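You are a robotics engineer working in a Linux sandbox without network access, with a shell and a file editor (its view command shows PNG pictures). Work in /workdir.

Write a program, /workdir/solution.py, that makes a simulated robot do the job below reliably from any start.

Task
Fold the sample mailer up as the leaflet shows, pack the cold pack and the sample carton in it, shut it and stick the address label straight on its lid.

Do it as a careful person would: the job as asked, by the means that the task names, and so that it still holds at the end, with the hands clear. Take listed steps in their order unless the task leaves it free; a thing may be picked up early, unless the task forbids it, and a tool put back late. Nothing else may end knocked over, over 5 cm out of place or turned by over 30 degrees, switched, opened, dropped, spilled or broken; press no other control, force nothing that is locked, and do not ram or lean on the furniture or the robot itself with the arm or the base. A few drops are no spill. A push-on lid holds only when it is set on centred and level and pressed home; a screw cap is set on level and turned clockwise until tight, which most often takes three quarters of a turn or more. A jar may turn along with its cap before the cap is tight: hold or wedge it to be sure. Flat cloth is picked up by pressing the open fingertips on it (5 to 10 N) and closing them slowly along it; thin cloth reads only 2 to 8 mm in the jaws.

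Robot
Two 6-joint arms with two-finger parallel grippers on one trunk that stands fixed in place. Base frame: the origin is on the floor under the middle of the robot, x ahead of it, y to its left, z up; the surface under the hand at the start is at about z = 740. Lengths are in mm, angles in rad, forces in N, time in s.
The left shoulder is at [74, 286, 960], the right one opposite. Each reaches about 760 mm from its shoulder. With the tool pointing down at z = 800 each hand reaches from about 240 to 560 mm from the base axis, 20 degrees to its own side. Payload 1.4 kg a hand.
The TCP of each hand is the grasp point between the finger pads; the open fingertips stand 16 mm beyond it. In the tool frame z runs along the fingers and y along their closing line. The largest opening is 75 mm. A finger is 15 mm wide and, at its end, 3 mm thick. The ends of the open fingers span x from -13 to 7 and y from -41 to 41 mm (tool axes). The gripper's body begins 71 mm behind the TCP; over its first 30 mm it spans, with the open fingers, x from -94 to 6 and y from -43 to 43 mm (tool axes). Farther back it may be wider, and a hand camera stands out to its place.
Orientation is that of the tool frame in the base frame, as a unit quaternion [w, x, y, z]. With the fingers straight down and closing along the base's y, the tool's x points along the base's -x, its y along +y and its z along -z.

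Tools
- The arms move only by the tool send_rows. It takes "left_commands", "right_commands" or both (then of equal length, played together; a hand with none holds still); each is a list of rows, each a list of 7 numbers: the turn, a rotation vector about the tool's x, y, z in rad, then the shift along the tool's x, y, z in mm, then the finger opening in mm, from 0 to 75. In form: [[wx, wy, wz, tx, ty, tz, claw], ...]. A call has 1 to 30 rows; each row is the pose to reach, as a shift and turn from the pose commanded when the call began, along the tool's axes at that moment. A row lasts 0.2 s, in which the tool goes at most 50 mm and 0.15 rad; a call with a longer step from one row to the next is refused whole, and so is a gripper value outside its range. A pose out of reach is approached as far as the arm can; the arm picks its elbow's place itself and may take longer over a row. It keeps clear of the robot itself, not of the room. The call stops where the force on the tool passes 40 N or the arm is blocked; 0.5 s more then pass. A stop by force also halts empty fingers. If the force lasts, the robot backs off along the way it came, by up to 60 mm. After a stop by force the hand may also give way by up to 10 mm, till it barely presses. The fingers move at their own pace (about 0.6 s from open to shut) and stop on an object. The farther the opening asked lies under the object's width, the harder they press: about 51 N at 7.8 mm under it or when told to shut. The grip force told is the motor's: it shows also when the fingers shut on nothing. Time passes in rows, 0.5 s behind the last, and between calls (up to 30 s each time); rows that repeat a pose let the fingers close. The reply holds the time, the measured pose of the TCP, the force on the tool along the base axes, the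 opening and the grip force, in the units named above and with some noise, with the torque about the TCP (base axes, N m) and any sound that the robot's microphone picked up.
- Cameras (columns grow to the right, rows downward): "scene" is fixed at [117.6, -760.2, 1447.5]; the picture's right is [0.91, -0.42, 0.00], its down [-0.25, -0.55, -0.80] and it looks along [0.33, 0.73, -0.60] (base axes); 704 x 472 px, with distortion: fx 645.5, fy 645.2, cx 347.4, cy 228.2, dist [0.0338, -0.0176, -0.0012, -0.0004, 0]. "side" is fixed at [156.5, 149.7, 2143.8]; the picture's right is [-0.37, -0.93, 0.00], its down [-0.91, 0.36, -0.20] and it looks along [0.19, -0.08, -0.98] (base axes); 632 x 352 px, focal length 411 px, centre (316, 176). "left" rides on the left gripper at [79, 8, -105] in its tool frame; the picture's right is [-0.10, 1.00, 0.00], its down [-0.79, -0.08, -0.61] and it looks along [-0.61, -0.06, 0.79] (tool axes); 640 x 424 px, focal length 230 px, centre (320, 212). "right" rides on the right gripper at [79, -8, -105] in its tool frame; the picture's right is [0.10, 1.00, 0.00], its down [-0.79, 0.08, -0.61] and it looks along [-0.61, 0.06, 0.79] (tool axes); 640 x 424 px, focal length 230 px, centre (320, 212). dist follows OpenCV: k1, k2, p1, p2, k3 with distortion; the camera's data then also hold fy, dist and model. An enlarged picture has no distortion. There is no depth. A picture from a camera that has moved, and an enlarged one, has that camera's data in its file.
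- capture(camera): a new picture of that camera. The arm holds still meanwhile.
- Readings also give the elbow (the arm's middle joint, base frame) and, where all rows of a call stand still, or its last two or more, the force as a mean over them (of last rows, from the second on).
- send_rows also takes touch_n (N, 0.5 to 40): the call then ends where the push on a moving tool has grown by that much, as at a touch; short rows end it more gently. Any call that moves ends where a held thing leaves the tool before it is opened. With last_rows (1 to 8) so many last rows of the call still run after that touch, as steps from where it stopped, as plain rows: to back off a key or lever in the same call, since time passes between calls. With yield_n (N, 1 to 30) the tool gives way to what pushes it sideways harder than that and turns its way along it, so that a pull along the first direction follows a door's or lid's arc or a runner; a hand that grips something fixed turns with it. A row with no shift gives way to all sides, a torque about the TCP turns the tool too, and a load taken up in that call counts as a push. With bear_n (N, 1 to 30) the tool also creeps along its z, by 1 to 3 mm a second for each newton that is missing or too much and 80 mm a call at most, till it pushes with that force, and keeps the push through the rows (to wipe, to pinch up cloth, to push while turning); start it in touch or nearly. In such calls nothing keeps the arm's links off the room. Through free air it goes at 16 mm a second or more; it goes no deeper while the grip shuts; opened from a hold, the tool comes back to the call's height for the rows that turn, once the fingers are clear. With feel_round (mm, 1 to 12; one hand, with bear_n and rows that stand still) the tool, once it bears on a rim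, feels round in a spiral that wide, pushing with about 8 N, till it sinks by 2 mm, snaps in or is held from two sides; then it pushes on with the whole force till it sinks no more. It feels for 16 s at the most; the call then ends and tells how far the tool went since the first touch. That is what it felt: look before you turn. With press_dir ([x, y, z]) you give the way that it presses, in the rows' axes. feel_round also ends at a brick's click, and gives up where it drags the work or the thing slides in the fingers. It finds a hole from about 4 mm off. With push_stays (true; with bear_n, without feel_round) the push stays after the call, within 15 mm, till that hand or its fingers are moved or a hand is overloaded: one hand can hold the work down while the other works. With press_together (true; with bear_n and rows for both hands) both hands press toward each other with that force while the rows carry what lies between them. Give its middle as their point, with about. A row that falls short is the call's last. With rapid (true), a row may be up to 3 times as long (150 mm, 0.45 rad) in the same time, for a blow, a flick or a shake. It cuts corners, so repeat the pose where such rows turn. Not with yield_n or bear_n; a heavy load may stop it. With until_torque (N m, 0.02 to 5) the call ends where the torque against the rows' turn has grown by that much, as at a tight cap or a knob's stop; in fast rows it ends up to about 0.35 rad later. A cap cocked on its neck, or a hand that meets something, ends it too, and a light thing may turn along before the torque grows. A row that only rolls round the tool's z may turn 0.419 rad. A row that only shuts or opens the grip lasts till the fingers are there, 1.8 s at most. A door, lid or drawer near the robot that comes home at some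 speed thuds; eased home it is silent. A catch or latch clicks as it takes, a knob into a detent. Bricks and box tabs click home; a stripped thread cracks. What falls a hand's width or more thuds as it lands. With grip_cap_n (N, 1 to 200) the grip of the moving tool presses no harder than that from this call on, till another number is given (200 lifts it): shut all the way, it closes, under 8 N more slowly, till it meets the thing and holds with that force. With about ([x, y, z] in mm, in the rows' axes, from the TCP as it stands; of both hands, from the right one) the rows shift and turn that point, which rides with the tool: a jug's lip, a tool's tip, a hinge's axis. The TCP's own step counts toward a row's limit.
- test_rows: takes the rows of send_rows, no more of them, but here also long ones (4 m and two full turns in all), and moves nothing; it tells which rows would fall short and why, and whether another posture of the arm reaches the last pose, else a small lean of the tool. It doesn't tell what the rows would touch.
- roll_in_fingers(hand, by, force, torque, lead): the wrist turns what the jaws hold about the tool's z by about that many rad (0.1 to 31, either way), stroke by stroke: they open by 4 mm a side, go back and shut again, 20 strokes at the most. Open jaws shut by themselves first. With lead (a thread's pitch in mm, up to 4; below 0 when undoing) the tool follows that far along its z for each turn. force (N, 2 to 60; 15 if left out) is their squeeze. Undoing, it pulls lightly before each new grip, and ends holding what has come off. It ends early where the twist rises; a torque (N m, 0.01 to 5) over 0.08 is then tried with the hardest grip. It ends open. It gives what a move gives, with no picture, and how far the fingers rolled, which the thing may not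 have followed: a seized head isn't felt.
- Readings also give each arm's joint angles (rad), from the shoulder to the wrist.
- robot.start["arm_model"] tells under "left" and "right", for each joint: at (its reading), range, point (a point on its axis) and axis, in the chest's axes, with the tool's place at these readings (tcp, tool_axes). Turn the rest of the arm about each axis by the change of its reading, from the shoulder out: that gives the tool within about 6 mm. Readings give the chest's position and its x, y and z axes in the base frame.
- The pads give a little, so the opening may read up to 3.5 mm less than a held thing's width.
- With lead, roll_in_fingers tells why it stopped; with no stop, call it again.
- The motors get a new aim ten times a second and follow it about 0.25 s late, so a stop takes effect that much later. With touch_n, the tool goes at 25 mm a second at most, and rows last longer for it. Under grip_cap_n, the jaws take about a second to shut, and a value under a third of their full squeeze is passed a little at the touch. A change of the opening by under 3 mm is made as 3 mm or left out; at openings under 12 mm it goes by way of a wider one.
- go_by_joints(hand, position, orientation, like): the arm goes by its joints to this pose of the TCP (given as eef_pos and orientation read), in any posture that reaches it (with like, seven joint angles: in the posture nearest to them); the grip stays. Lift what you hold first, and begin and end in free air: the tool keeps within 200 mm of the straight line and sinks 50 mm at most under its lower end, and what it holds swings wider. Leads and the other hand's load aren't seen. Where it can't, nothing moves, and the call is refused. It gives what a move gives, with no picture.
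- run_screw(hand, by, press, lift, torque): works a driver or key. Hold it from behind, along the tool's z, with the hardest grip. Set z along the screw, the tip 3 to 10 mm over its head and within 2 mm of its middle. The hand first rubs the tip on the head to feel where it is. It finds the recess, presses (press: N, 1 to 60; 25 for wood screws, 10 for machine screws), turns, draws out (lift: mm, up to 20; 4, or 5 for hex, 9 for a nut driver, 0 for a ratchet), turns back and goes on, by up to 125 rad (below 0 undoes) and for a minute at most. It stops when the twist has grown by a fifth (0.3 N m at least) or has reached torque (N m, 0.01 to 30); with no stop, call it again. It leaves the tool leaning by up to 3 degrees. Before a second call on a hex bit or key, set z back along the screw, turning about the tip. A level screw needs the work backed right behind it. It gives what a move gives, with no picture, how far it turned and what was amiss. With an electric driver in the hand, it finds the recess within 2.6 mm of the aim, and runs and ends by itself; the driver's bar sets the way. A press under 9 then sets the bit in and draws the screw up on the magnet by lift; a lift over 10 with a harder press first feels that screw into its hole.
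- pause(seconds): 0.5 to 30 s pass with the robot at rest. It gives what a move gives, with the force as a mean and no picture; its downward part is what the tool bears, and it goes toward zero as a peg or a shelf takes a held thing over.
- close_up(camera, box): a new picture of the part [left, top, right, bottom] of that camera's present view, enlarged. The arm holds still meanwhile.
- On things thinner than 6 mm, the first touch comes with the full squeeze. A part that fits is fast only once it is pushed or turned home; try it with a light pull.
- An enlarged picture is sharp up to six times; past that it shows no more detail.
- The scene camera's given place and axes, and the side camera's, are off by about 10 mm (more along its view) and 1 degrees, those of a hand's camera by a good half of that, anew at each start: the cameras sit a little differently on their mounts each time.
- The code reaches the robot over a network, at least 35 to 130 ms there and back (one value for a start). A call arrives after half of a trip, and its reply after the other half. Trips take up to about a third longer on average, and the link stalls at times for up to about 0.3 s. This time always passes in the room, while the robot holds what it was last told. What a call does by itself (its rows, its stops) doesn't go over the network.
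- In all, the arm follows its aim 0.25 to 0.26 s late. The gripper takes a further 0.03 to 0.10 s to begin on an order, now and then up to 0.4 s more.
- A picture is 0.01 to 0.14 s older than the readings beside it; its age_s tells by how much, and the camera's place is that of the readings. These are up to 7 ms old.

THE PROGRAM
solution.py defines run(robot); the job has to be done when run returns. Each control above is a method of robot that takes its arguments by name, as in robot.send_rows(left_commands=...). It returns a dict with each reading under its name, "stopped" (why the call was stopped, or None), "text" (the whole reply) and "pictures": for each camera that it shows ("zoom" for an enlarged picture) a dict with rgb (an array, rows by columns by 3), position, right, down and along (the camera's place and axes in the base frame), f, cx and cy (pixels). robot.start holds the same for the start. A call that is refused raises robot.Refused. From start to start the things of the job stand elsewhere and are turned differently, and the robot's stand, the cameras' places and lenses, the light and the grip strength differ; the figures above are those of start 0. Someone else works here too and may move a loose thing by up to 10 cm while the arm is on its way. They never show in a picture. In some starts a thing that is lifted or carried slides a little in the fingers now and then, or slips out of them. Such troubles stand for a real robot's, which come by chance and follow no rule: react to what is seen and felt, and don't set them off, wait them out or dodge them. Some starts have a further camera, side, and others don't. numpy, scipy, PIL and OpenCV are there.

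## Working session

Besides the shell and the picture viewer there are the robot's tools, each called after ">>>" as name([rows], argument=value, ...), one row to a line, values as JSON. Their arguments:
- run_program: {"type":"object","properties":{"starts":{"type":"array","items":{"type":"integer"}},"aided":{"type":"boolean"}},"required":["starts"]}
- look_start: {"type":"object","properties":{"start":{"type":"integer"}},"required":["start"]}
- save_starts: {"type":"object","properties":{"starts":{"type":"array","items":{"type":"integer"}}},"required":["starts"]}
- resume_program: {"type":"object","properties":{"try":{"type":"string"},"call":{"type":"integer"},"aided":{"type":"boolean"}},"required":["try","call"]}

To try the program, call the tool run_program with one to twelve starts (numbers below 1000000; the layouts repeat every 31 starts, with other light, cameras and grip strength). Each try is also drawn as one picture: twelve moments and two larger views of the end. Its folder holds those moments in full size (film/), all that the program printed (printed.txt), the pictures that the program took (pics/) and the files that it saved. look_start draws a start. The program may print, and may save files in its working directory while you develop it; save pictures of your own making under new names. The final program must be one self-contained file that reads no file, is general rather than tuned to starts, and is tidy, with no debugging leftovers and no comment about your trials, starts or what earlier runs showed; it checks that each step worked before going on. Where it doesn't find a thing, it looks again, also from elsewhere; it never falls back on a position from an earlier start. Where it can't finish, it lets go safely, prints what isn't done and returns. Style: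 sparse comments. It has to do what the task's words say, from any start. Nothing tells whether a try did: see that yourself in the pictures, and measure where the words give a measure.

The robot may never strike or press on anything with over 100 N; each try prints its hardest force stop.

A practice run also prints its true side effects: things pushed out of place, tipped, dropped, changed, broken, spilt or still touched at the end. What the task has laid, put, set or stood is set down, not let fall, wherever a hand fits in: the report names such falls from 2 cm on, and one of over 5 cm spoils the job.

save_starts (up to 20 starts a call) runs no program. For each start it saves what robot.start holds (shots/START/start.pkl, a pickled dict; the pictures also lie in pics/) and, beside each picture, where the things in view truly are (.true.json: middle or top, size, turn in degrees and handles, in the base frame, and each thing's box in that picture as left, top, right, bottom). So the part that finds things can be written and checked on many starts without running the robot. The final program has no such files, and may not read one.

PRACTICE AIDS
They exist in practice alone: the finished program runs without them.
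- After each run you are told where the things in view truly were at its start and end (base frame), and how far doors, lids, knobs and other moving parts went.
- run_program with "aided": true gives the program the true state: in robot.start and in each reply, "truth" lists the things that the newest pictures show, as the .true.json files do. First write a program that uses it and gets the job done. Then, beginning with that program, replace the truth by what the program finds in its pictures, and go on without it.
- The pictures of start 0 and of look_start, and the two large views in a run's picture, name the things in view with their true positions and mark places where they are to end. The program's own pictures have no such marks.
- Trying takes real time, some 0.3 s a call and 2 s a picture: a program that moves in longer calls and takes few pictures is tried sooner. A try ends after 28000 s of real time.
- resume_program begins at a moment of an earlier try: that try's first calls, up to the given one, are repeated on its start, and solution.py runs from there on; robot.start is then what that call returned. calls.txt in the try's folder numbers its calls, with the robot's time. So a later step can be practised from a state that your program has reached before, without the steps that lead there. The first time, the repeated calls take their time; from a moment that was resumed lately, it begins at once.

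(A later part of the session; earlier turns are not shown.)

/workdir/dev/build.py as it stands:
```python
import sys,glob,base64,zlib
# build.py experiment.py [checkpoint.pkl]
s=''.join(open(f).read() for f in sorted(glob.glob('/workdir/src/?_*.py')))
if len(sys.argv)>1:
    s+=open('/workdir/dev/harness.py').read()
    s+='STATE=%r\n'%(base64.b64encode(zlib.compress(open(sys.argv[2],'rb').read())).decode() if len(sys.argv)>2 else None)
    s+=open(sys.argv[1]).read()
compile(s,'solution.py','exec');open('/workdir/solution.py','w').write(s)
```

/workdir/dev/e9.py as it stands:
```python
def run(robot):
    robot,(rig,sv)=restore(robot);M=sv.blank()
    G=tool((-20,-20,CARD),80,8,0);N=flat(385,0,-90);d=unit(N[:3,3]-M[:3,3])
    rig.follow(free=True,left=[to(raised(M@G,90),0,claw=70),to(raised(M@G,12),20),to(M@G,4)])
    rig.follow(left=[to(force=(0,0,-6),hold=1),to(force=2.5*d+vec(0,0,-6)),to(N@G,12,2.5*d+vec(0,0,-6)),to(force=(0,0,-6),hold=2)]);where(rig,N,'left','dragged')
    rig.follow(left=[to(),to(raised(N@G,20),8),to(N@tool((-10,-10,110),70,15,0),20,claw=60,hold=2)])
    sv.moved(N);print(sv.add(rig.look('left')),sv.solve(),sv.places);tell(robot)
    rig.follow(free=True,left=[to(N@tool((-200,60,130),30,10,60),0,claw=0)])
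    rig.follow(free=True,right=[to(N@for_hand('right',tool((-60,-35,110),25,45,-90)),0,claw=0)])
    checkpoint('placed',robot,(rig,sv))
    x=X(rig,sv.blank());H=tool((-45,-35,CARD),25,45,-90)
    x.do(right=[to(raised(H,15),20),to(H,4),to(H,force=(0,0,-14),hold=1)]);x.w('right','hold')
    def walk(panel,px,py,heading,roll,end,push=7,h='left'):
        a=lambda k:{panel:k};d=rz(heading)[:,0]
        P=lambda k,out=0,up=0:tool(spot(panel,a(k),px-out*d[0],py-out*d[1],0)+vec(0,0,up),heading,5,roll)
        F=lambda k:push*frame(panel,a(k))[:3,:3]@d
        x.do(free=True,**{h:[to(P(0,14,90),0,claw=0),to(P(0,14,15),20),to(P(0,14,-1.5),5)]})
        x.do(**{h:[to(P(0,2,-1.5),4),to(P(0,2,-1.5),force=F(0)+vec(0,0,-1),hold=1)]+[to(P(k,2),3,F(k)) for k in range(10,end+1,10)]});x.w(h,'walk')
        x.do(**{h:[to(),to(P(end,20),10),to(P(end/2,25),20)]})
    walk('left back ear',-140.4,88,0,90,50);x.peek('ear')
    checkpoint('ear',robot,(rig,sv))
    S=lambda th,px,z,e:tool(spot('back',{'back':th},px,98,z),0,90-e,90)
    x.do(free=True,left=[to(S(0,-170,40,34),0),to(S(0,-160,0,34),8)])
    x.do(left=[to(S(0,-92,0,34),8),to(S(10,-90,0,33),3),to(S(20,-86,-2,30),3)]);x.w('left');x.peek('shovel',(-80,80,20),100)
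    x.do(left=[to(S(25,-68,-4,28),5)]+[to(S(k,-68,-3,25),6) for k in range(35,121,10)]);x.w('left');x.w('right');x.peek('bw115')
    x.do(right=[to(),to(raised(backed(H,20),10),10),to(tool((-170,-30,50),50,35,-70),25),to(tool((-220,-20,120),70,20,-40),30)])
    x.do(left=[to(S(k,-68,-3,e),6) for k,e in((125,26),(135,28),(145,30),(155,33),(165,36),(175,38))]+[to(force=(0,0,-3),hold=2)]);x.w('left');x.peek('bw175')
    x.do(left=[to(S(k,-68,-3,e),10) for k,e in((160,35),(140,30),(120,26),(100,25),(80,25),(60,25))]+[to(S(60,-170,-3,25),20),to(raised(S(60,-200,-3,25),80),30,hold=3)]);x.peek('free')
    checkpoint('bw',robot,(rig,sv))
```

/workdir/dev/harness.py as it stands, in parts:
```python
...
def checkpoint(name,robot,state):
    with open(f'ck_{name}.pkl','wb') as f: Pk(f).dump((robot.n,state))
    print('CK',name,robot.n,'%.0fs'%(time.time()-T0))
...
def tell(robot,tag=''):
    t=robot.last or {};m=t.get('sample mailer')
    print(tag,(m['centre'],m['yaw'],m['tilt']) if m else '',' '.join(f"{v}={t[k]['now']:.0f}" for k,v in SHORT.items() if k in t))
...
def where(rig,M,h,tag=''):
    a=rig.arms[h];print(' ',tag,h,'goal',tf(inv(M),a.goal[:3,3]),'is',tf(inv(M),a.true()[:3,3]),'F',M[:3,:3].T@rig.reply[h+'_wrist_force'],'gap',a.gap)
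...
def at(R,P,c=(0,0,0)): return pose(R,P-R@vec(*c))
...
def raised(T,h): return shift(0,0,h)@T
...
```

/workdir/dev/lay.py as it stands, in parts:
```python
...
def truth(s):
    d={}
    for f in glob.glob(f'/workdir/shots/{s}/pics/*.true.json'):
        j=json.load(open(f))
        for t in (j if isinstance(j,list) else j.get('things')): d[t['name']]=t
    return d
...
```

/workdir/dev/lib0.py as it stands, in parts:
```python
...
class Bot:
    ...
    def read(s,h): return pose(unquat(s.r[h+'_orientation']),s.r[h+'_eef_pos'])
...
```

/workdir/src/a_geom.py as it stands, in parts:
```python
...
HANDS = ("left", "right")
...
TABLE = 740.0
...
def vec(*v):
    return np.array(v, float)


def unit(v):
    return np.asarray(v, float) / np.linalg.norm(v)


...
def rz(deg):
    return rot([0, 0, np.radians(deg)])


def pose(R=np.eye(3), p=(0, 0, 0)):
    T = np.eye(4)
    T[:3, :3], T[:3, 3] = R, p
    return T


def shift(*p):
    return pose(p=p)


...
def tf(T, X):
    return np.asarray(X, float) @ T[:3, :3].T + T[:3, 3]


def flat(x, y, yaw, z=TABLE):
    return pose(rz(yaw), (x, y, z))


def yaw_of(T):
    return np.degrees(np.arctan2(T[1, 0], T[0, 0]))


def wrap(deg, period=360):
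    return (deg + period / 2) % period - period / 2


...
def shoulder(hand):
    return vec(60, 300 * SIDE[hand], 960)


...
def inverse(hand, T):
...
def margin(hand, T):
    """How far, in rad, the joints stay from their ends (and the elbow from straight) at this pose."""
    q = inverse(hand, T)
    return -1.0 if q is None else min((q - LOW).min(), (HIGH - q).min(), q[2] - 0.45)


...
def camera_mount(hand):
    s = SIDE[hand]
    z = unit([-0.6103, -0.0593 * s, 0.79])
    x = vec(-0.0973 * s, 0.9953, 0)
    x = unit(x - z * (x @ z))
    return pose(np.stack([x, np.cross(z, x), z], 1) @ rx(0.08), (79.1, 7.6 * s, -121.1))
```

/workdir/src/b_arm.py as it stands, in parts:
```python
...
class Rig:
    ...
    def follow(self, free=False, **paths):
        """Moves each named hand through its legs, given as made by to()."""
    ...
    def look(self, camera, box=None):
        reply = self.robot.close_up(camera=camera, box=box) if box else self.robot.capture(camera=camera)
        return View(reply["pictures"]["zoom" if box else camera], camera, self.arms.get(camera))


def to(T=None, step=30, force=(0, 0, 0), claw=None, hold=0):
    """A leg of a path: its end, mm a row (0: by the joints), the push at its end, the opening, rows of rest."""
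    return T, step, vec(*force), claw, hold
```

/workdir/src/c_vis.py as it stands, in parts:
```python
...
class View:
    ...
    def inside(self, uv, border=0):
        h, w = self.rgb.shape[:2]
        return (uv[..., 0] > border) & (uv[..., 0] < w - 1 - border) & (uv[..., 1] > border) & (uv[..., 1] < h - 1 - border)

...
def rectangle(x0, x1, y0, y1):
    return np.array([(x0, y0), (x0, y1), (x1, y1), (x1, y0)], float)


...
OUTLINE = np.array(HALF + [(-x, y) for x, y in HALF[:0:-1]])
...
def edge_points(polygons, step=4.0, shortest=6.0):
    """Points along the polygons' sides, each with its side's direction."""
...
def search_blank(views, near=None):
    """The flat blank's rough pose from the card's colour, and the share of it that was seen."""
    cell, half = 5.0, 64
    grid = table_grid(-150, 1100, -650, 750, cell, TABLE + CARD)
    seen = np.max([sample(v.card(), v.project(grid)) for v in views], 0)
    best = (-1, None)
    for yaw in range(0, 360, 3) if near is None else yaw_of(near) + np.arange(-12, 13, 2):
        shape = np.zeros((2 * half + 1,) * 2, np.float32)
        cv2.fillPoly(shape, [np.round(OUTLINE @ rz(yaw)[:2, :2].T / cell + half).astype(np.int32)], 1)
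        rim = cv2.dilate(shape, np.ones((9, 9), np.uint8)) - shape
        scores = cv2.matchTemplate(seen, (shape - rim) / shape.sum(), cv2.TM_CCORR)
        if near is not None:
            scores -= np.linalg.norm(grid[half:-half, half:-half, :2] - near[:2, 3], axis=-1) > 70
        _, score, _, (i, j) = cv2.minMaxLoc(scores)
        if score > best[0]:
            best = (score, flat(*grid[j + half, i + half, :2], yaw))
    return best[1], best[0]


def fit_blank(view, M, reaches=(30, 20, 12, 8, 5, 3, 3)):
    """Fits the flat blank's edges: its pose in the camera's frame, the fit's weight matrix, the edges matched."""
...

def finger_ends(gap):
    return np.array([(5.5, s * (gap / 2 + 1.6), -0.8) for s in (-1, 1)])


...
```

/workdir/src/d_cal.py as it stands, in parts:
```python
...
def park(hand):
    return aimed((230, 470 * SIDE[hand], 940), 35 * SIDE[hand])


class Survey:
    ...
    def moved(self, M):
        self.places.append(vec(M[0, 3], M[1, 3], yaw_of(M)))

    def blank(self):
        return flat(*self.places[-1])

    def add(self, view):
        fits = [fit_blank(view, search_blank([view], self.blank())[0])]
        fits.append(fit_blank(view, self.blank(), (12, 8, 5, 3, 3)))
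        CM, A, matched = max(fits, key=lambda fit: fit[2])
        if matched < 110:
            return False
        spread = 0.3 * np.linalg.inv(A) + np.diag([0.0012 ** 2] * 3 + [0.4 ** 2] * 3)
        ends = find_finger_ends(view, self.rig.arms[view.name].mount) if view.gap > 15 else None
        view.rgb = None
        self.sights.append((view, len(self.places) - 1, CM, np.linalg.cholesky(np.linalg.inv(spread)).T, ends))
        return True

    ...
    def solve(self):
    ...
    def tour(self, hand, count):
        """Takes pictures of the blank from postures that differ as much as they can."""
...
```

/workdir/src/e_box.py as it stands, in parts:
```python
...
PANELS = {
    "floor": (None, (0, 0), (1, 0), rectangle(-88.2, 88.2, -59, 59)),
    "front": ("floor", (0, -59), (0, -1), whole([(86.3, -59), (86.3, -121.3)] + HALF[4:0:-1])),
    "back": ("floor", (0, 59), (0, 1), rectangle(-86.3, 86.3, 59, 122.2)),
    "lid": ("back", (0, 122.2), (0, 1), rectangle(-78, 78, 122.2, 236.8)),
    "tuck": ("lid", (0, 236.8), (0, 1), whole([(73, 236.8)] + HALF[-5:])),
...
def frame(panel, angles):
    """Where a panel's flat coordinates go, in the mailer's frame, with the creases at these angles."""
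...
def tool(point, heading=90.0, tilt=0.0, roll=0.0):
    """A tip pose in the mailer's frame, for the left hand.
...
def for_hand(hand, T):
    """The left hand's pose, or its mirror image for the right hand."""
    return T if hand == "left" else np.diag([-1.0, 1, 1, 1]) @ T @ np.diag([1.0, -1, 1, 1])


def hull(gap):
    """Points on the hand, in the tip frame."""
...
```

>>> run_program(starts=[5,7,22,25], aided=true)

```text
start 5: the program ran to its end; ended at 42 s after 27 calls; force stops 0; side effects: none; picture: runs/018_start5/film.png
truly, at the start (base frame, mm): sample mailer middle [387.0, 43.0, 741.0], turned -11.0 degrees; cold pack middle [607.0, 479.0, 749.0], turned 46.0 degrees; sample mailer inside top [388.0, 47.0, 743.0], turned -11.0 degrees; sample carton middle [482.0, 431.0, 749.0], turned 103.0 degrees; address label middle [537.0, -177.0, 816.0], turned -89.0 degrees; sample mailer left front ear middle [262.0, -24.0, 741.0], turned to -0.0 degrees (shut 90.0, open 0.0); sample mailer front wall middle [371.0, -46.0, 741.0], turned to 0.0 degrees (shut 90.0, open 0.0); sample mailer left outer wall middle [270.0, 66.0, 741.0], turned to -0.0 degrees (shut 90.0, open 0.0); sample mailer left wall top middle [235.0, 72.0, 741.0], turned to -0.0 degrees (shut 90.0, open 0.0); sample mailer left inner wall middle [202.0, 79.0, 741.0], turned to -0.0 degrees (shut 90.0, open 0.0); sample mailer left back ear middle [295.0, 151.0, 741.0], turned to 0.0 degrees (shut 90.0, open 0.0); sample mailer right front ear middle [480.0, -65.0, 741.0], turned to -0.0 degrees (shut 90.0, open 0.0); sample mailer back wall middle [404.0, 132.0, 741.0], turned to -0.0 degrees (shut 90.0, open 0.0); sample mailer right outer wall middle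 [505.0, 21.0, 741.0], turned to -0.0 degrees (shut 90.0, open 0.0); sample mailer right wall top middle [540.0, 14.0, 741.0], turned to 0.0 degrees (shut 90.0, open 0.0); sample mailer right back ear middle [513.0, 110.0, 741.0], turned to 0.0 degrees (shut 90.0, open 0.0)
truly, at the end (base frame, mm): sample mailer middle [370.0, 46.0, 742.0], turned -10.0 degrees; cold pack middle [607.0, 479.0, 749.0], turned 46.0 degrees; sample mailer inside top [370.0, 50.0, 743.0], turned -10.0 degrees; sample carton middle [482.0, 431.0, 749.0], turned 103.0 degrees; address label middle [537.0, -177.0, 816.0], turned -89.0 degrees; sample mailer lid middle [401.0, 223.0, 741.0], turned to 0.0 degrees (shut 90.0, open 0.0); sample mailer back wall middle [386.0, 136.0, 742.0], turned to -0.0 degrees (shut 90.0, open 0.0); sample mailer tuck flap middle [416.0, 307.0, 742.0], turned to 0.0 degrees (shut 90.0, open 0.0); sample mailer left lid wing middle [303.0, 241.0, 742.0], turned to 0.1 degrees (shut 90.0, open 0.0); sample mailer right lid wing middle [500.0, 206.0, 742.0], turned to 0.1 degrees (shut 90.0, open 0.0); sample mailer left back ear middle [276.0, 154.0, 742.0], turned to 0.0 degrees (shut 90.0, open 0.0); sample mailer right back ear middle [495.0, 115.0, 742.0], turned to 0.0 degrees (shut 90.0, open 0.0); sample mailer left outer wall middle [252.0, 67.0, 742.0], turned to -0.0 degrees (shut 90.0, open 0.0); sample mailer right outer wall middle [488.0, 25.0, 742.0], turned to 0.0 degrees (shut 90.0, open 0.0); sample mailer left wall top middle [217.0, 74.0, 742.0], turned to -0.0 degrees (shut 90.0, open 0.0); sample mailer right wall top middle [522.0, 19.0, 742.0], turned to -0.0 degrees (shut 90.0, open 0.0)
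truly, parts that move: sample mailer left front ear turns from 90 (shut) to 0 (open) degrees: -0 at the start, -0 to -0 on the way, -0 at the end; sample mailer front wall turns from 90 (shut) to 0 (open) degrees: 0 at the start, 0 to 0 on the way, 0 at the end; sample mailer left outer wall turns from 90 (shut) to 0 (open) degrees: -0 at the start, -0 to -0 on the way, -0 at the end; sample mailer left wall top turns from 90 (shut) to 0 (open) degrees: -0 at the start, -0 to -0 on the way, -0 at the end; sample mailer left inner wall turns from 90 (shut) to 0 (open) degrees: -0 at the start, -0 to -0 on the way, -0 at the end; sample mailer left back ear turns from 90 (shut) to 0 (open) degrees: 0 at the start, 0 to 0 on the way, 0 at the end; sample mailer right front ear turns from 90 (shut) to 0 (open) degrees: -0 at the start, -0 to -0 on the way, -0 at the end; sample mailer back wall turns from 90 (shut) to 0 (open) degrees: -0 at the start, -0 to -0 on the way, -0 at the end
['drag 0.44', 'drag -0.00', 'turn 0/-50', 'turn 0/48']

start 7: the program ran to its end; ended at 42 s after 27 calls; force stops 0; side effects: none; picture: runs/018_start7/film.png
truly, at the start (base frame, mm): sample mailer middle [344.0, 135.0, 741.0], turned -82.0 degrees; cold pack middle [612.0, 365.0, 749.0], turned -84.0 degrees; sample mailer inside top [348.0, 135.0, 743.0], turned -82.0 degrees; sample carton middle [564.0, 526.0, 749.0], turned -21.0 degrees; address label middle [425.0, -259.0, 816.0], turned -57.0 degrees; sample mailer right front ear middle [273.0, 12.0, 741.0], turned to -0.0 degrees (shut 90.0, open 0.0); sample mailer right outer wall middle [362.0, 16.0, 741.0], turned to -0.0 degrees (shut 90.0, open 0.0); sample mailer right wall top middle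 [367.0, -18.0, 741.0], turned to 0.0 degrees (shut 90.0, open 0.0); sample mailer right inner wall middle [372.0, -52.0, 741.0], turned to 0.0 degrees (shut 90.0, open 0.0); sample mailer front wall middle [255.0, 122.0, 741.0], turned to 0.0 degrees (shut 90.0, open 0.0); sample mailer left inner wall middle [317.0, 322.0, 741.0], turned to 0.0 degrees (shut 90.0, open 0.0); sample mailer left wall top middle [322.0, 288.0, 741.0], turned to 0.0 degrees (shut 90.0, open 0.0); sample mailer left outer wall middle [327.0, 254.0, 741.0], turned to -0.0 degrees (shut 90.0, open 0.0); sample mailer left front ear middle [240.0, 232.0, 741.0], turned to -0.0 degrees (shut 90.0, open 0.0); sample mailer right back ear middle [449.0, 38.0, 741.0], turned to 0.0 degrees (shut 90.0, open 0.0); sample mailer left back ear middle [416.0, 258.0, 741.0], turned to 0.0 degrees (shut 90.0, open 0.0)
truly, at the end (base frame, mm): sample mailer middle [352.0, 131.0, 742.0], turned -82.0 degrees; cold pack middle [612.0, 365.0, 749.0], turned -84.0 degrees; sample mailer inside top [356.0, 132.0, 743.0], turned -82.0 degrees; sample carton middle [564.0, 526.0, 749.0], turned -21.0 degrees; address label middle [425.0, -259.0, 816.0], turned -57.0 degrees; sample mailer front wall middle [263.0, 118.0, 742.0], turned to 0.0 degrees (shut 90.0, open 0.0); sample mailer back wall middle [442.0, 144.0, 742.0], turned to 0.0 degrees (shut 90.0, open 0.0); sample mailer right outer wall middle [370.0, 12.0, 742.0], turned to 0.0 degrees (shut 90.0, open 0.0); sample mailer left outer wall middle [335.0, 250.0, 742.0], turned to 0.0 degrees (shut 90.0, open 0.0); sample mailer right front ear middle [280.0, 8.0, 742.0], turned to 0.0 degrees (shut 90.0, open 0.0); sample mailer right back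 ear middle [457.0, 34.0, 742.0], turned to 0.0 degrees (shut 90.0, open 0.0); sample mailer left front ear middle [248.0, 228.0, 742.0], turned to 0.0 degrees (shut 90.0, open 0.0); sample mailer left back ear middle [425.0, 254.0, 742.0], turned to 0.0 degrees (shut 90.0, open 0.0); sample mailer right wall top middle [375.0, -22.0, 742.0], turned to 0.0 degrees (shut 90.0, open 0.0); sample mailer left wall top middle [330.0, 284.0, 742.0], turned to 0.0 degrees (shut 90.0, open 0.0); sample mailer lid middle [530.0, 157.0, 742.0], turned to -0.0 degrees (shut 90.0, open 0.0)
truly, parts that move: sample mailer right front ear turns from 90 (shut) to 0 (open) degrees: -0 at the start, -0 to -0 on the way, 0 at the end; sample mailer right outer wall turns from 90 (shut) to 0 (open) degrees: -0 at the start, -0 to -0 on the way, 0 at the end; sample mailer right wall top turns from 90 (shut) to 0 (open) degrees: 0 at the start, 0 to 0 on the way, 0 at the end; sample mailer right inner wall turns from 90 (shut) to 0 (open) degrees: 0 at the start, 0 to 0 on the way, 0 at the end; sample mailer front wall turns from 90 (shut) to 0 (open) degrees: 0 at the start, 0 to 0 on the way, 0 at the end; sample mailer left inner wall turns from 90 (shut) to 0 (open) degrees: 0 at the start, 0 to 0 on the way, 0 at the end; sample mailer left wall top turns from 90 (shut) to 0 (open) degrees: 0 at the start, 0 to 0 on the way, 0 at the end; sample mailer left outer wall turns from 90 (shut) to 0 (open) degrees: -0 at the start, -0 to -0 on the way, 0 at the end
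  [7] ["left hand out of reach, approached as far as the arm can: row 1 (row 1: the arm would meet the robot's body; short by 5.0 mm and 0.017 rad)"]
['drag 0.00', 'drag 0.00', 'turn 0/-48', 'turn 0/49']

start 22: the program ran to its end; ended at 40 s after 27 calls; force stops 0; side effects: none; picture: runs/018_start22/film.png
truly, at the start (base frame, mm): sample mailer middle [338.0, 105.0, 741.0], turned -105.0 degrees; cold pack middle [499.0, 401.0, 749.0], turned 138.0 degrees; sample mailer inside top [342.0, 104.0, 743.0], turned -105.0 degrees; sample carton middle [540.0, 264.0, 749.0], turned 9.0 degrees; address label middle [528.0, -309.0, 816.0], turned -102.0 degrees; sample mailer right wall top middle [299.0, -45.0, 741.0], turned to 0.0 degrees (shut 90.0, open 0.0); sample mailer right outer wall middle [308.0, -11.0, 741.0], turned to -0.0 degrees (shut 90.0, open 0.0); sample mailer right inner wall middle [290.0, -78.0, 741.0], turned to 0.0 degrees (shut 90.0, open 0.0); sample mailer right front ear middle [224.0, 20.0, 741.0], turned to -0.0 degrees (shut 90.0, open 0.0); sample mailer right back ear middle [396.0, -25.0, 741.0], turned to 0.0 degrees (shut 90.0, open 0.0); sample mailer front wall middle [251.0, 128.0, 741.0], turned to 0.0 degrees (shut 90.0, open 0.0); sample mailer back wall middle [426.0, 82.0, 741.0], turned to -0.0 degrees (shut 90.0, open 0.0); sample mailer right lid wing middle [487.0, -37.0, 741.0], turned to 0.0 degrees (shut 90.0, open 0.0); sample mailer lid middle [512.0, 60.0, 741.0], turned to -0.0 degrees (shut 90.0, open 0.0); sample mailer left front ear middle [280.0, 235.0, 741.0], turned to -0.0 degrees (shut 90.0, open 0.0); sample mailer left outer wall middle [368.0, 221.0, 741.0], turned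 to -0.0 degrees (shut 90.0, open 0.0)
truly, at the end (base frame, mm): sample mailer middle [347.0, 101.0, 742.0], turned -105.0 degrees; cold pack middle [499.0, 401.0, 749.0], turned 138.0 degrees; sample mailer inside top [350.0, 100.0, 743.0], turned -105.0 degrees; sample carton middle [540.0, 264.0, 749.0], turned 9.0 degrees; address label middle [528.0, -309.0, 816.0], turned -102.0 degrees; sample mailer front wall middle [259.0, 124.0, 742.0], turned to 0.0 degrees (shut 90.0, open 0.0); sample mailer back wall middle [434.0, 78.0, 741.0], turned to -0.0 degrees (shut 90.0, open 0.0); sample mailer left outer wall middle [377.0, 217.0, 742.0], turned to 0.0 degrees (shut 90.0, open 0.0); sample mailer left front ear middle [289.0, 231.0, 742.0], turned to 0.0 degrees (shut 90.0, open 0.0); sample mailer right outer wall middle [316.0, -15.0, 742.0], turned to 0.0 degrees (shut 90.0, open 0.0); sample mailer left back ear middle [461.0, 185.0, 742.0], turned to 0.0 degrees (shut 90.0, open 0.0); sample mailer left wall top middle [386.0, 250.0, 742.0], turned to 0.0 degrees (shut 90.0, open 0.0); sample mailer right front ear middle [232.0, 16.0, 742.0], turned to 0.0 degrees (shut 90.0, open 0.0); sample mailer right back ear middle [404.0, -30.0, 742.0], turned to 0.0 degrees (shut 90.0, open 0.0); sample mailer right wall top middle [307.0, -49.0, 742.0], turned to 0.0 degrees (shut 90.0, open 0.0); sample mailer left inner wall middle [395.0, 284.0, 742.0], turned to -0.0 degrees (shut 90.0, open 0.0)
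truly, parts that move: sample mailer right wall top turns from 90 (shut) to 0 (open) degrees: 0 at the start, 0 to 0 on the way, 0 at the end; sample mailer right outer wall turns from 90 (shut) to 0 (open) degrees: -0 at the start, -0 to -0 on the way, 0 at the end; sample mailer right inner wall turns from 90 (shut) to 0 (open) degrees: 0 at the start, 0 to 0 on the way, 0 at the end; sample mailer right front ear turns from 90 (shut) to 0 (open) degrees: -0 at the start, -0 to -0 on the way, 0 at the end; sample mailer right back ear turns from 90 (shut) to 0 (open) degrees: 0 at the start, 0 to 0 on the way, 0 at the end; sample mailer front wall turns from 90 (shut) to 0 (open) degrees: 0 at the start, 0 to 0 on the way, 0 at the end; sample mailer back wall turns from 90 (shut) to 0 (open) degrees: -0 at the start, -0 to -0 on the way, -0 at the end; sample mailer right lid wing turns from 90 (shut) to 0 (open) degrees: 0 at the start, 0 to 0 on the way, 0 at the end
  [7] ["left hand out of reach, approached as far as the arm can: row 2 (row 2: the arm would meet the robot's body; short by 11.0 mm and 0.035 rad)"]
['drag 0.00', 'drag -0.00', 'turn 0/-46', 'turn 0/47']

start 25: the program ran to its end; ended at 44 s after 27 calls; force stops 0; side effects: none; picture: runs/018_start25/film.png
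truly, at the start (base frame, mm): sample mailer middle [394.0, 57.0, 741.0], turned -34.0 degrees; cold pack middle [526.0, 418.0, 749.0], turned -110.0 degrees; sample mailer inside top [396.0, 61.0, 743.0], turned -34.0 degrees; sample carton middle [361.0, 414.0, 749.0], turned -48.0 degrees; address label middle [428.0, -335.0, 816.0], turned -73.0 degrees; sample mailer front wall middle [344.0, -18.0, 741.0], turned to 0.0 degrees (shut 90.0, open 0.0); sample mailer left front ear middle [252.0, 45.0, 741.0], turned to -0.0 degrees (shut 90.0, open 0.0); sample mailer left outer wall middle [294.0, 124.0, 741.0], turned to -0.0 degrees (shut 90.0, open 0.0); sample mailer right front ear middle [437.0, -79.0, 741.0], turned to -0.0 degrees (shut 90.0, open 0.0); sample mailer left wall top middle [265.0, 144.0, 741.0], turned to -0.0 degrees (shut 90.0, open 0.0); sample mailer left inner wall middle [237.0, 163.0, 741.0], turned to -0.0 degrees (shut 90.0, open 0.0); sample mailer right outer wall middle [494.0, -9.0, 741.0], turned to -0.0 degrees (shut 90.0, open 0.0); sample mailer left back ear middle [351.0, 193.0, 741.0], turned to 0.0 degrees (shut 90.0, open 0.0); sample mailer back wall middle [444.0, 133.0, 741.0], turned to -0.0 degrees (shut 90.0, open 0.0); sample mailer right wall top middle [523.0, -29.0, 741.0], turned to 0.0 degrees (shut 90.0, open 0.0); sample mailer right inner wall middle [551.0, -48.0, 741.0], turned to 0.0 degrees (shut 90.0, open 0.0)
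truly, at the end (base frame, mm): sample mailer middle [383.0, 68.0, 742.0], turned -34.0 degrees; cold pack middle [526.0, 418.0, 749.0], turned -110.0 degrees; sample mailer inside top [385.0, 71.0, 743.0], turned -34.0 degrees; sample carton middle [361.0, 414.0, 749.0], turned -48.0 degrees; address label middle [428.0, -335.0, 816.0], turned -73.0 degrees; sample mailer front wall middle [333.0, -7.0, 742.0], turned to 0.0 degrees (shut 90.0, open 0.0); sample mailer back wall middle [433.0, 143.0, 742.0], turned to -0.0 degrees (shut 90.0, open 0.0); sample mailer left outer wall middle [283.0, 135.0, 742.0], turned to 0.0 degrees (shut 90.0, open 0.0); sample mailer right outer wall middle [483.0, 1.0, 742.0], turned to -0.0 degrees (shut 90.0, open 0.0); sample mailer left front ear middle [241.0, 56.0, 742.0], turned to 0.0 degrees (shut 90.0, open 0.0); sample mailer left back ear middle [340.0, 204.0, 742.0], turned to 0.0 degrees (shut 90.0, open 0.0); sample mailer right front ear middle [426.0, -68.0, 742.0], turned to 0.0 degrees (shut 90.0, open 0.0); sample mailer left wall top middle [254.0, 154.0, 742.0], turned to -0.0 degrees (shut 90.0, open 0.0); sample mailer right back ear middle [525.0, 80.0, 742.0], turned to 0.0 degrees (shut 90.0, open 0.0); sample mailer right wall top middle [512.0, -18.0, 742.0], turned to 0.0 degrees (shut 90.0, open 0.0); sample mailer lid middle [483.0, 217.0, 742.0], turned to 0.0 degrees (shut 90.0, open 0.0)
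truly, parts that move: sample mailer front wall turns from 90 (shut) to 0 (open) degrees: 0 at the start, 0 to 0 on the way, 0 at the end; sample mailer left front ear turns from 90 (shut) to 0 (open) degrees: -0 at the start, -0 to -0 on the way, 0 at the end; sample mailer left outer wall turns from 90 (shut) to 0 (open) degrees: -0 at the start, -0 to -0 on the way, 0 at the end; sample mailer right front ear turns from 90 (shut) to 0 (open) degrees: -0 at the start, -0 to -0 on the way, 0 at the end; sample mailer left wall top turns from 90 (shut) to 0 (open) degrees: -0 at the start, -0 to -0 on the way, -0 at the end; sample mailer left inner wall turns from 90 (shut) to 0 (open) degrees: -0 at the start, -0 to -0 on the way, 0 at the end; sample mailer right outer wall turns from 90 (shut) to 0 (open) degrees: -0 at the start, -0 to -0 on the way, -0 at the end; sample mailer left back ear turns from 90 (shut) to 0 (open) degrees: 0 at the start, 0 to 0 on the way, 0 at the end
['drag 0.47', 'drag -0.00', 'turn 0/-50', 'turn 0/48']
```

```bash
cd /workdir; python3 - <<'E'
import sys;sys.path.insert(0,'dev')
from chk import *
W=[];P=[]
for n,(_,_,_,poly) in PANELS.items():
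    a=cv2.contourArea(poly.astype(np.float32));m=cv2.moments(poly.astype(np.float32));c=vec(m['m10'],m['m01'])/m['m00']
    x,y,w,h=*poly.min(0),*np.ptp(poly,axis=0)
    for q in rectangle(-w/2,w/2,-h/2,h/2): W.append(a/4);P.append(c+.93*q)
W=np.array(W);P=np.array(P);c=W@P/W.sum();print(W.sum(),c,W@np.linalg.norm(P-c,axis=1)/W.sum(),np.sqrt(W@np.sum((P-c)**2,1)/W.sum()))
print(cv2.minEnclosingCircle(OUTLINE.astype(np.float32)))
E
cat > src/f_room.py <<'E'


# ---------------------------------------------------------------- the room

class Block:
    """An upright box on the table: its pose, its half sizes, its height."""

    def __init__(self, place, half, height):
        self.place, self.half, self.height = place, vec(*half), height

    def beside(self, P):
        """Level distances of points from it, negative inside."""
        d = abs((P[..., :2] - self.place[:2, 3]) @ self.place[:2, :2]) - self.half
        return np.linalg.norm(np.maximum(d, 0), axis=-1) + np.minimum(d.max(-1), 0)

    def distance(self, P):
        level, above = self.beside(P), P[..., 2] - TABLE - self.height
        return np.where(above > 0, np.hypot(np.maximum(level, 0), above), np.maximum(level, above))


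class Room:
    """What the hands and the blank have to keep clear of."""

    def __init__(self):
        self.blocks = {}
        self.edge = vec(0, 0)

    def inland(self, P):
        return P[..., 0] - np.polyval(self.edge, P[..., 1])

    def clearance(self, T, gap=0, but=()):
        P = tf(T, hull(gap))
        beam = np.hypot(np.maximum(P[:, 0] - 165, 0), np.maximum(abs(P[:, 2] - 835) - 25, 0)).min() - 8
        return min([beam] + [block.distance(P).min() for name, block in self.blocks.items() if name not in but])

    def ease(self, hand, poses, gap=0, but=()):
        """At least 1 where the joints and the hand have ample room in all these poses, under 0 where they have none."""
        joints = min(margin(hand, T) for T in poses)
        return (joints - 0.05) / 0.3 if joints < 0.05 else min((joints - 0.05) / 0.3, min(self.clearance(T, gap, but) for T in poses) / 25)


# ---------------------------------------------------------------- pushing the flat blank

CENTRE, SPREAD = vec(0, 52), 145.0
# Seats for a fingertip in the outline: the place, the open side, how far off it a push may point.
SEATS = [((0, -117), -90, 55), ((0, 298), 90, 10)] + [
    ((s * x, y), 90 + s * (side - 90), cone) for s in (-1, 1) for (x, y), side, cone in (
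        ((147, -66), -45, 55), ((147, 66), 45, 55), ((103, 126), 20, 80), ((80, 238), 35, 45), ((200, -60), -90, 10),
        ((200, 60), 90, 10), ((226, 0), 0, 10), ((79, 262), 0, 10), ((138, 192), 0, 10), ((70, -127), -90, 10))]
RIM = edge_points([OUTLINE], 22, 4)[0]


def carried(states, points):
    """Points of the blank for states (x, y, yaw in rad)."""
    c, s = np.cos(states[..., 2:]), np.sin(states[..., 2:])
    return np.stack([states[..., :1] + c * points[..., 0] - s * points[..., 1],
                     states[..., 1:2] + s * points[..., 0] + c * points[..., 1]], -1)


def strokes():
    """Every push: its seat, the seat's open side, and the blank's path in its own frame."""
    seats, sides, paths = [], [], []
    for point, side, cone in SEATS:
        for off in np.linspace(-cone, cone, 3 + 2 * int(cone / 20)):
            f, r = rz(side + 180 + off)[:2, 0], np.subtract(point, CENTRE)
            w = (r[0] * f[1] - r[1] * f[0]) / SPREAD ** 2 + 1e-7
            pole = CENTRE + vec(-f[1], f[0]) / w
            speed = abs(w) * np.linalg.norm(point - pole)
            for length in (10, 20, 35, 60, 100, 160, 240)[:7 if cone > 10 else 5]:
                a = np.linspace(0, 1, 7) * length * w / speed
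                turned = carried(np.c_[0 * a, 0 * a, a], pole[None])[:, 0]
                seats.append(point), sides.append(rz(side)[:2, 0]), paths.append(np.c_[pole - turned, a])
    return np.array(seats, float), np.array(sides), np.array(paths)


def plan_strokes(room, M, goal, depth=5, width=30):
    """First strokes of the best ways found to push the blank from M to goal, the best one first."""
    seats, sides, paths = strokes()
    target = vec(*tf(goal, (*CENTRE, 0))[:2], np.radians(yaw_of(goal)))

    def crowding(states):
        rim = carried(states, RIM)
        total = np.maximum(0, 55 - room.inland(carried(states, CENTRE[None])[..., 0, :])) / 10
        for block in room.blocks.values():
            total = total + np.maximum(0, 14 - block.beside(rim).min(-1)) / (10 if block.height > 40 else 25)
        return total

    def remainder(states):
        away = np.linalg.norm(carried(states, CENTRE[None])[..., 0, :] - target[:2], axis=-1)
        off = np.hypot(away, 150 * wrap(states[..., 2] - target[2], 2 * np.pi))
        return off / 60 + 1.5 * np.clip((off - 6) / 10, 0, 1)

    states, spent, first = vec(*M[:2, 3], np.radians(yaw_of(M)))[None], np.zeros(1), None
    best = np.full(len(paths), np.inf)
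    for _ in range(depth):
        ways = np.concatenate([carried(states[:, None], paths[None, ..., :2]), (states[:, None, None, 2] + paths[..., 2])[..., None]], -1)
        tips = np.concatenate([carried(ways[:, :, 0], (seats + 24 * sides)[None, :, None]),
                               carried(ways[:, :, ::2], seats[None, :, None, None])[..., 0, :]], 2)
        reach = np.min([np.maximum(abs(np.linalg.norm(tips - shoulder(h)[:2], axis=-1) - 380).max(-1), 110) for h in HANDS], 0)
        fit = (reach < 190) & (room.inland(tips).min(-1) > 14) & (tips[..., 0].min(-1) > 228)
        for block in room.blocks.values():
            fit &= block.beside(tips).min(-1) > (50 if block.height > 40 else 24)
        node, stroke = np.nonzero(fit)
        ends = ways[node, stroke, -1]
        cost = spent[node] + 0.6 + (reach[node, stroke] - 110) / 200
        kept = np.argsort(cost + remainder(ends))[:25 * width]
        node, stroke, ends, cost = node[kept], stroke[kept], ends[kept], cost[kept]
        cost += np.maximum(0, crowding(ways[node, stroke, 2::2]).max(-1) - 0.9 * crowding(states)[node])
        origin = stroke if first is None else first[node]
        np.minimum.at(best, origin, cost + remainder(ends))
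        order = np.argsort(cost + remainder(ends))
        cells = np.round(ends[order] / (25, 25, 0.15))
        kept = order[np.sort(np.unique(cells, axis=0, return_index=True)[1])[:width]]
        states, spent, first = ends[kept], cost[kept], origin[kept]
    return [(seats[k], sides[k], paths[k]) for k in np.argsort(best)[:12] if np.isfinite(best[k])]


def reaching(hand, point, roll):
    """A tip pose at a point near the table, leaning outward as far as its distance asks."""
    d = point[:2] - shoulder(hand)[:2]
    return tool(point, np.degrees(np.arctan2(d[1], d[0])), np.clip((np.linalg.norm(d) - 370) / 5, 0, 42), roll)


def stroke_poses(room, M, seat, side, path):
    """The hand that suits a stroke best and its poses: above, down, seated, along. None if neither can."""
    points = [(*(seat + 24 * side), 70), (*(seat + 24 * side), -1)] + [(*p, -1) for p in carried(path, seat[None])[:, 0]]
    options = []
    for hand in HANDS:
        for roll in range(-90, 91, 30):
            poses = [reaching(hand, p, roll) @ shift(3 * abs(roll) / 90, 0, 0) for p in tf(M, points)]
            if inverse(hand, poses[1]) is not None:
                options.append((min(room.ease(hand, poses), 1) - abs(roll) / 900 - np.linalg.norm(poses[4][:3, 3] - shoulder(hand)) / 2000, hand, poses))
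    return max((o for o in options if o[0] > -0.15), key=lambda o: o[0], default=(0, None, None))[1:]
E
cat > dev/t_push.py <<'E'
import sys,time;sys.path.insert(0,'dev')
from lay import *
np.set_printoptions(precision=0,suppress=True)
rng=np.random.default_rng(0)
def room_of(s):
    d=truth(s);room=Room();room.edge=vec(0,250)
    t=d['address label'];room.blocks['feeder']=Block(flat(*t['centre'][:2],t['yaw'])@shift(0,50,0),(58,70),78)
    room.blocks['leaflet']=Block(flat(850,50,0),(130,280),200)
    return d,room
if __name__=='__main__':
  for s in range(31):
    d,room=room_of(s);m=d['sample mailer'];M=flat(*m['centre'][:2],m['yaw'])
    rim=np.r_[RIM*(1,1),RIM+(45,0)]
    goal=next(g for g in(flat(385,y,-90) for y in range(0,200,10)) if room.blocks['feeder'].beside(tf(g,np.c_[rim,rim[:,0]*0])).min()>15)
    t=time.time();log=[];near=99
    for k in range(16):
        if np.linalg.norm((M-goal)[:2,3])<10 and abs(wrap(yaw_of(M)+90))<3.5: break
        for st in plan_strokes(room,M,goal):
            h,poses=stroke_poses(room,M,*st)
            if h: break
        else: log.append('NONE');break
        e=st[2][-1];L=np.linalg.norm(carried(e,st[0][None])[0]-st[0]);q=st[0]
        n=rng.normal()*.15*L/300+rng.normal()*.01
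        M=M@flat(e[0],e[1],np.degrees(e[2]),0)@shift(*q,0)@flat(*rng.normal(size=2)*3,np.degrees(n),0)@shift(*-q,0);log.append(h[0]+str(int(L)))
        near=min(near,min(b.beside(tf(M,np.c_[RIM,RIM[:,0]*0])).min() for b in room.blocks.values()))
    print(s,int(m['yaw']),goal[1,3],' '.join(log),'near',int(near),'%.1fs'%((time.time()-t)/max(1,len(log))))
E
python3 dev/t_push.py
```

```text
118783.99245372773 [-0.  58.2] 149.61764039101732 157.44864349186187
((-0.0, 53.622337341308594), 244.4785919189453)
0 -89 0.0 r59 r59 l19 near 24 0.3s
1 -164 0.0 l59 l234 l34 r99 l19 near 25 0.3s
2 -95 20.0 l99 l59 near 40 0.3s
3 63 0.0 r234 r233 l235 l99 r99 l9 near 15 0.3s
4 138 0.0 l234 r233 r158 near 48 0.3s
5 -11 80.0 r158 l158 l99 near 40 0.3s
6 -98 0.0 l34 near 35 0.3s
7 -82 100.0 r59 l99 near 47 0.3s
8 -155 0.0 r59 l234 l59 r34 l19 near 19 0.3s
9 2 100.0 l233 l158 r99 l34 r9 near 35 0.3s
10 121 0.0 r233 r233 r233 l59 l9 r9 near 8 0.3s
11 174 90.0 r234 l235 r59 l34 near 18 0.3s
12 -119 40.0 l59 l99 near 46 0.3s
13 -107 70.0 l99 l19 near 37 0.3s
14 -107 0.0 l34 l99 near 0 0.3s
15 57 60.0 l234 l237 l233 l158 l19 near 1 0.3s
16 -89 20.0 l99 near 44 0.3s
17 124 0.0 l99 r234 l158 r59 r233 r34 l34 near 34 0.3s
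18 -76 100.0 l99 r34 l19 near 30 0.3s
19 -109 30.0 r99 r19 l19 near 35 0.3s
20 -73 60.0 l59 l19 near 50 0.3s
21 27 90.0 l233 l234 l99 l59 r9 near 42 0.3s
22 -105 0.0 l34 l99 r34 near 43 0.3s
23 -26 30.0 r158 l158 r34 l19 near 28 0.3s
24 -51 0.0 r99 l99 l59 near 33 0.3s
25 -34 10.0 l158 l158 r34 l34 near 33 0.3s
26 120 0.0 l158 r158 r233 l234 r59 l59 r9 near 11 0.3s
27 -24 30.0 l233 l99 l99 r19 near 30 0.3s
28 -109 20.0 l99 r19 near 35 0.3s
29 -73 0.0 r59 l158 r59 l19 r9 near 41 0.3s
30 -104 0.0 r99 l34 l19 near 31 0.3s
```

```bash
cd /workdir; python3 - <<'E'
s=open('src/f_room.py').read()
s=s.replace("CENTRE, SPREAD = vec(0, 52), 145.0","CENTRE, SPREAD = vec(0, 58), 150.0")
s+='''

def overlook(room, hand, point, height=130):
    """A pose from which the hand's camera sees the point well."""
    d = point[:2] - shoulder(hand)[:2]
    options = []
    for pitch in range(0, 46, 9):
        for turn in (0, -25, 25, -50, 50):
            T = tool((0, 0, 0), np.degrees(np.arctan2(d[1], d[0])) + turn, pitch)
            C = T @ camera_mount(hand)
            gaze = C[:3, 2] - 0.25 * C[:3, 1]
            T[:3, 3] = point + vec(0, 0, height) - (C[:3, 3] - gaze * (height + C[2, 3]) / gaze[2]) * (1, 1, 0)
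            options.append((min(room.ease(hand, [T], 60), 1) - pitch / 150 - abs(turn) / 200, T))
    return max(options, key=lambda o: o[0])[1]
'''
open('src/f_room.py','w').write(s)
s=open('src/c_vis.py').read()
s=s.replace("np.arange(-12, 13, 2)","np.arange(-30, 31, 3)").replace("axis=-1) > 70","axis=-1) > 130")
s=s.replace('''def finger_ends(gap):''','''def find_blank(view, near):
    """The flat blank in a hand's picture: its pose in the camera's frame and that fit's weights, else None."""
    fits = [fit_blank(view, search_blank([view], near)[0]), fit_blank(view, near, (12, 8, 5, 3, 3))]
    CM, A, matched = max(fits, key=lambda fit: fit[2])
    return (CM, A) if matched >= 110 else None


def levelled(T):
    middle = tf(T, (0, 40, 0))
    return flat(*middle[:2], yaw_of(T)) @ shift(0, -40, 0)


def finger_ends(gap):''')
open('src/c_vis.py','w').write(s)
s=open('src/d_cal.py').read()
a=s.index("        fits = [fit_blank");b=s.index("        spread =")
s=s[:a]+'''        found = find_blank(view, self.blank())
        if found is None:
            return False
        CM, A = found
'''+s[b:]
open('src/d_cal.py','w').write(s)
s=open('dev/e9.py').read()
a=s.index("    G=tool(");b=s.index("    checkpoint('placed'")
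s=s[:a]+'''    room=Room();room.edge=vec(0,228);room.blocks['feeder']=Block(flat(534,-265,-54),(58,70),78);goal=flat(385,20,-90)
    last=None
    for k in range(6):
        if np.linalg.norm((M-goal)[:2,3])<10 and abs(wrap(yaw_of(M)+90))<3.5: break
        for st in plan_strokes(room,M,goal):
            h,P=stroke_poses(room,M,*st)
            if h: break
        if last and last!=h: rig.follow(free=True,**{last:[to(park(last),0)]})
        last=h;rig.follow(free=True,**{h:[to(P[0],0,claw=0),to(raised(P[1],14),20),to(P[1],5)]})
        legs=[to(force=(0,0,-3.5))]+[to(B,9,1.6*unit((B-A)[:3,3])-(0,0,3.5)) for A,B in zip(P[1:],P[2:])]
        E=M@flat(*st[2][-1,:2],np.degrees(st[2][-1,2]),0);back=shift(*(8*E[:3,:2]@st[1]))@P[-1]
        rig.follow(**{h:legs+[to(hold=0,force=legs[-1][2]),to(back,8),to(raised(back,60),20),to(overlook(room,h,tf(E,(0,30,0))),0,claw=60,hold=2)]})
        v=rig.look(h);M=levelled(v.pose@find_blank(v,E)[0]) if not globals().get('DRY') else E
        print(h,st[0],'want',E[:2,3],yaw_of(E),'got',M[:2,3],yaw_of(M));tell(robot)
    sv.moved(M)
    for h in(last,'right' if last=='left' else 'left'):
        sv.tour(h,2);rig.follow(free=True,**{h:[to(park(h),0,claw=0)]})
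    print(sv.solve(),sv.places);N=sv.blank()
    rig.follow(free=True,left=[to(N@tool((-200,60,130),30,10,60),0)],right=[to(N@for_hand('right',tool((-60,-35,110),25,45,-90)),0)])
'''+s[b:]
open('dev/e9.py','w').write(s)
E
python3 dev/build.py dev/e9.py runs/011_start16/ck_cal.pkl; python3 dev/dry.py
```

```text
dry run done; rows 334
```

>>> resume_program(try="011_start16", call=28, aided=true)

```text
start 16: the program ran to its end; ended at 167 s after 34 calls; force stops 0; side effects: none; picture: runs/019_start16/film.png
truly, at the start (base frame, mm): sample mailer middle [441.0, 112.0, 741.0], turned -89.0 degrees; cold pack middle [543.0, 429.0, 749.0], turned 109.0 degrees; sample mailer inside top [445.0, 112.0, 743.0], turned -89.0 degrees; sample carton middle [361.0, 412.0, 749.0], turned 177.0 degrees; address label middle [485.0, -301.0, 816.0], turned -54.0 degrees; sample mailer right front ear middle [355.0, -1.0, 741.0], turned to -0.0 degrees (shut 90.0, open 0.0); sample mailer left front ear middle [349.0, 221.0, 741.0], turned to -0.0 degrees (shut 90.0, open 0.0); sample mailer left inner wall middle [437.0, 301.0, 741.0], turned to 0.0 degrees (shut 90.0, open 0.0); sample mailer left wall top middle [437.0, 267.0, 741.0], turned to 0.0 degrees (shut 90.0, open 0.0); sample mailer left outer wall middle [438.0, 232.0, 741.0], turned to -0.0 degrees (shut 90.0, open 0.0); sample mailer front wall middle [351.0, 110.0, 741.0], turned to 0.0 degrees (shut 90.0, open 0.0); sample mailer right wall top middle [445.0, -43.0, 741.0], turned to 0.0 degrees (shut 90.0, open 0.0); sample mailer right outer wall middle [444.0, -8.0, 741.0], turned to -0.0 degrees (shut 90.0, open 0.0); sample mailer right inner wall middle [446.0, -77.0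, 741.0], turned to 0.0 degrees (shut 90.0, open 0.0); sample mailer left back ear middle [528.0, 225.0, 741.0], turned to 0.0 degrees (shut 90.0, open 0.0); sample mailer right back ear middle [533.0, 3.0, 741.0], turned to 0.0 degrees (shut 90.0, open 0.0)
truly, at the end (base frame, mm): sample mailer middle [401.0, 18.0, 742.0], turned -94.0 degrees; cold pack middle [543.0, 429.0, 749.0], turned 109.0 degrees; sample mailer inside top [405.0, 18.0, 743.0], turned -94.0 degrees; sample carton middle [361.0, 412.0, 749.0], turned 177.0 degrees; address label middle [485.0, -301.0, 816.0], turned -54.0 degrees; sample mailer right inner wall middle [388.0, -171.0, 742.0], turned to 0.0 degrees (shut 90.0, open 0.0); sample mailer left inner wall middle [413.0, 207.0, 742.0], turned to 0.0 degrees (shut 90.0, open 0.0); sample mailer right wall top middle [390.0, -136.0, 742.0], turned to 0.0 degrees (shut 90.0, open 0.0); sample mailer left wall top middle [411.0, 173.0, 742.0], turned to 0.0 degrees (shut 90.0, open 0.0); sample mailer left back ear middle [497.0, 118.0, 757.0], turned to 37.3 degrees (shut 90.0, open 0.0); sample mailer right outer wall middle [393.0, -102.0, 742.0], turned to 0.1 degrees (shut 90.0, open 0.0); sample mailer left outer wall middle [408.0, 138.0, 742.0], turned to 0.0 degrees (shut 90.0, open 0.0); sample mailer right front ear middle [304.0, -87.0, 742.0], turned to 0.0 degrees (shut 90.0, open 0.0); sample mailer right back ear middle [482.0, -99.0, 742.0], turned to 0.0 degrees (shut 90.0, open 0.0); label feeder middle [534.0, -265.0, 777.0], turned -54.0 degrees; sample mailer left lid wing middle [587.0, 107.0, 742.0], turned to 0.0 degrees (shut 90.0, open 0.0)
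truly, parts that move: sample mailer right front ear turns from 90 (shut) to 0 (open) degrees: -0 at the start, -0 to -0 on the way, 0 at the end; sample mailer left front ear turns from 90 (shut) to 0 (open) degrees: -0 at the start, -0 to -0 on the way, 0 at the end; sample mailer left inner wall turns from 90 (shut) to 0 (open) degrees: 0 at the start, 0 to 0 on the way, 0 at the end; sample mailer left wall top turns from 90 (shut) to 0 (open) degrees: 0 at the start, 0 to 0 on the way, 0 at the end; sample mailer left outer wall turns from 90 (shut) to 0 (open) degrees: -0 at the start, -0 to 0.1 on the way, 0 at the end; sample mailer front wall turns from 90 (shut) to 0 (open) degrees: 0 at the start, 0 to 1 on the way, 1 at the end; sample mailer right wall top turns from 90 (shut) to 0 (open) degrees: 0 at the start, 0 to 0 on the way, 0 at the end; sample mailer right outer wall turns from 90 (shut) to 0 (open) degrees: -0 at the start, -0 to 0.2 on the way, 0.1 at the end
left [-103.  126.] want [402.6  28.7] -95.95969110871715 got [401.4  43.3] -94.67457144943701
 ([405.0, 45.0, 742.0], -94.0, 0) FW=-0 BW=-0 LFE=0 RFE=0 LBE=0 RBE=0 LO=0 LT=0 LI=0 RO=-0 RT=0
left [-147.   66.] want [384.3  21.5] -88.86314467996901 got [388.7  23.5] -88.67607229948571
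 ([391.0, 24.0, 742.0], -88.0, 0) FW=-0 BW=-0 LFE=0 RFE=0 LBE=0 RBE=0 LO=0 LT=0 LI=0 RO=0 RT=0
2.1270947045453585 [array([440.1, 109.7, -89.1]), array([389.4,  22.1, -88.9])]
CK placed 47 46s
  hold right goal [ 45.  -35.    2.7] is [ 48.1 -37.1  -1.9] F [ 2.  -2.8 16.6] gap 0.0
  walk left goal [-122.9   88.    44.5] is [-124.2   88.5   34. ] F [-4.1  1.2  2.5] gap 0.0
ear ([393.0, 23.0, 741.0], -89.0, 0) FW=0 RFE=0 LBE=16 RBE=0 LO=-0 LT=0 LI=0 RO=0 RT=0 RI=0 LW=0
CK ear 52 67s
   left goal [-86.   96.8  11.5] is [-90.9  97.3   4.5] F [-0.6  0.8 -0.2] gap 0.0
shovel ([393.0, 23.0, 741.0], -89.0, 0) FW=0 BW=-0 RFE=0 LBE=46 LO=-0 LT=0 LI=0 RO=0 RT=0 RI=0 LW=0
   left goal [-68.   46.5  38.5] is [-70.2  46.7  34.5] F [-1.2  2.  -1.5] gap 0.0
   right goal [ 45.  -35.    2.7] is [ 48.7 -35.9  -2.2] F [ 3.2 -1.9 17.7] gap 0.0
bw115 ([396.0, 21.0, 741.0], -92.0, 0) FW=1 BW=0 LFE=0 RFE=0 LBE=78 LO=0 LT=0 LI=0 RO=0 RT=0 RI=0
   left goal [-68.   20.5   9.1] is [-69.2  19.    3.2] F [-2.3  0.6  4.8] gap 0.0
bw175 ([399.0, 18.0, 741.0], -93.0, 0) FW=1 BW=-0 LFE=0 LBE=50 LO=0 LT=0 LI=0 RO=0 RT=0 RI=0 LW=0
free ([401.0, 18.0, 742.0], -94.0, 0) RFE=0 LBE=37 RBE=0 LO=0 LT=0 LI=0 RO=0 RT=0 RI=0 LW=0
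CK bw 62 105s
```

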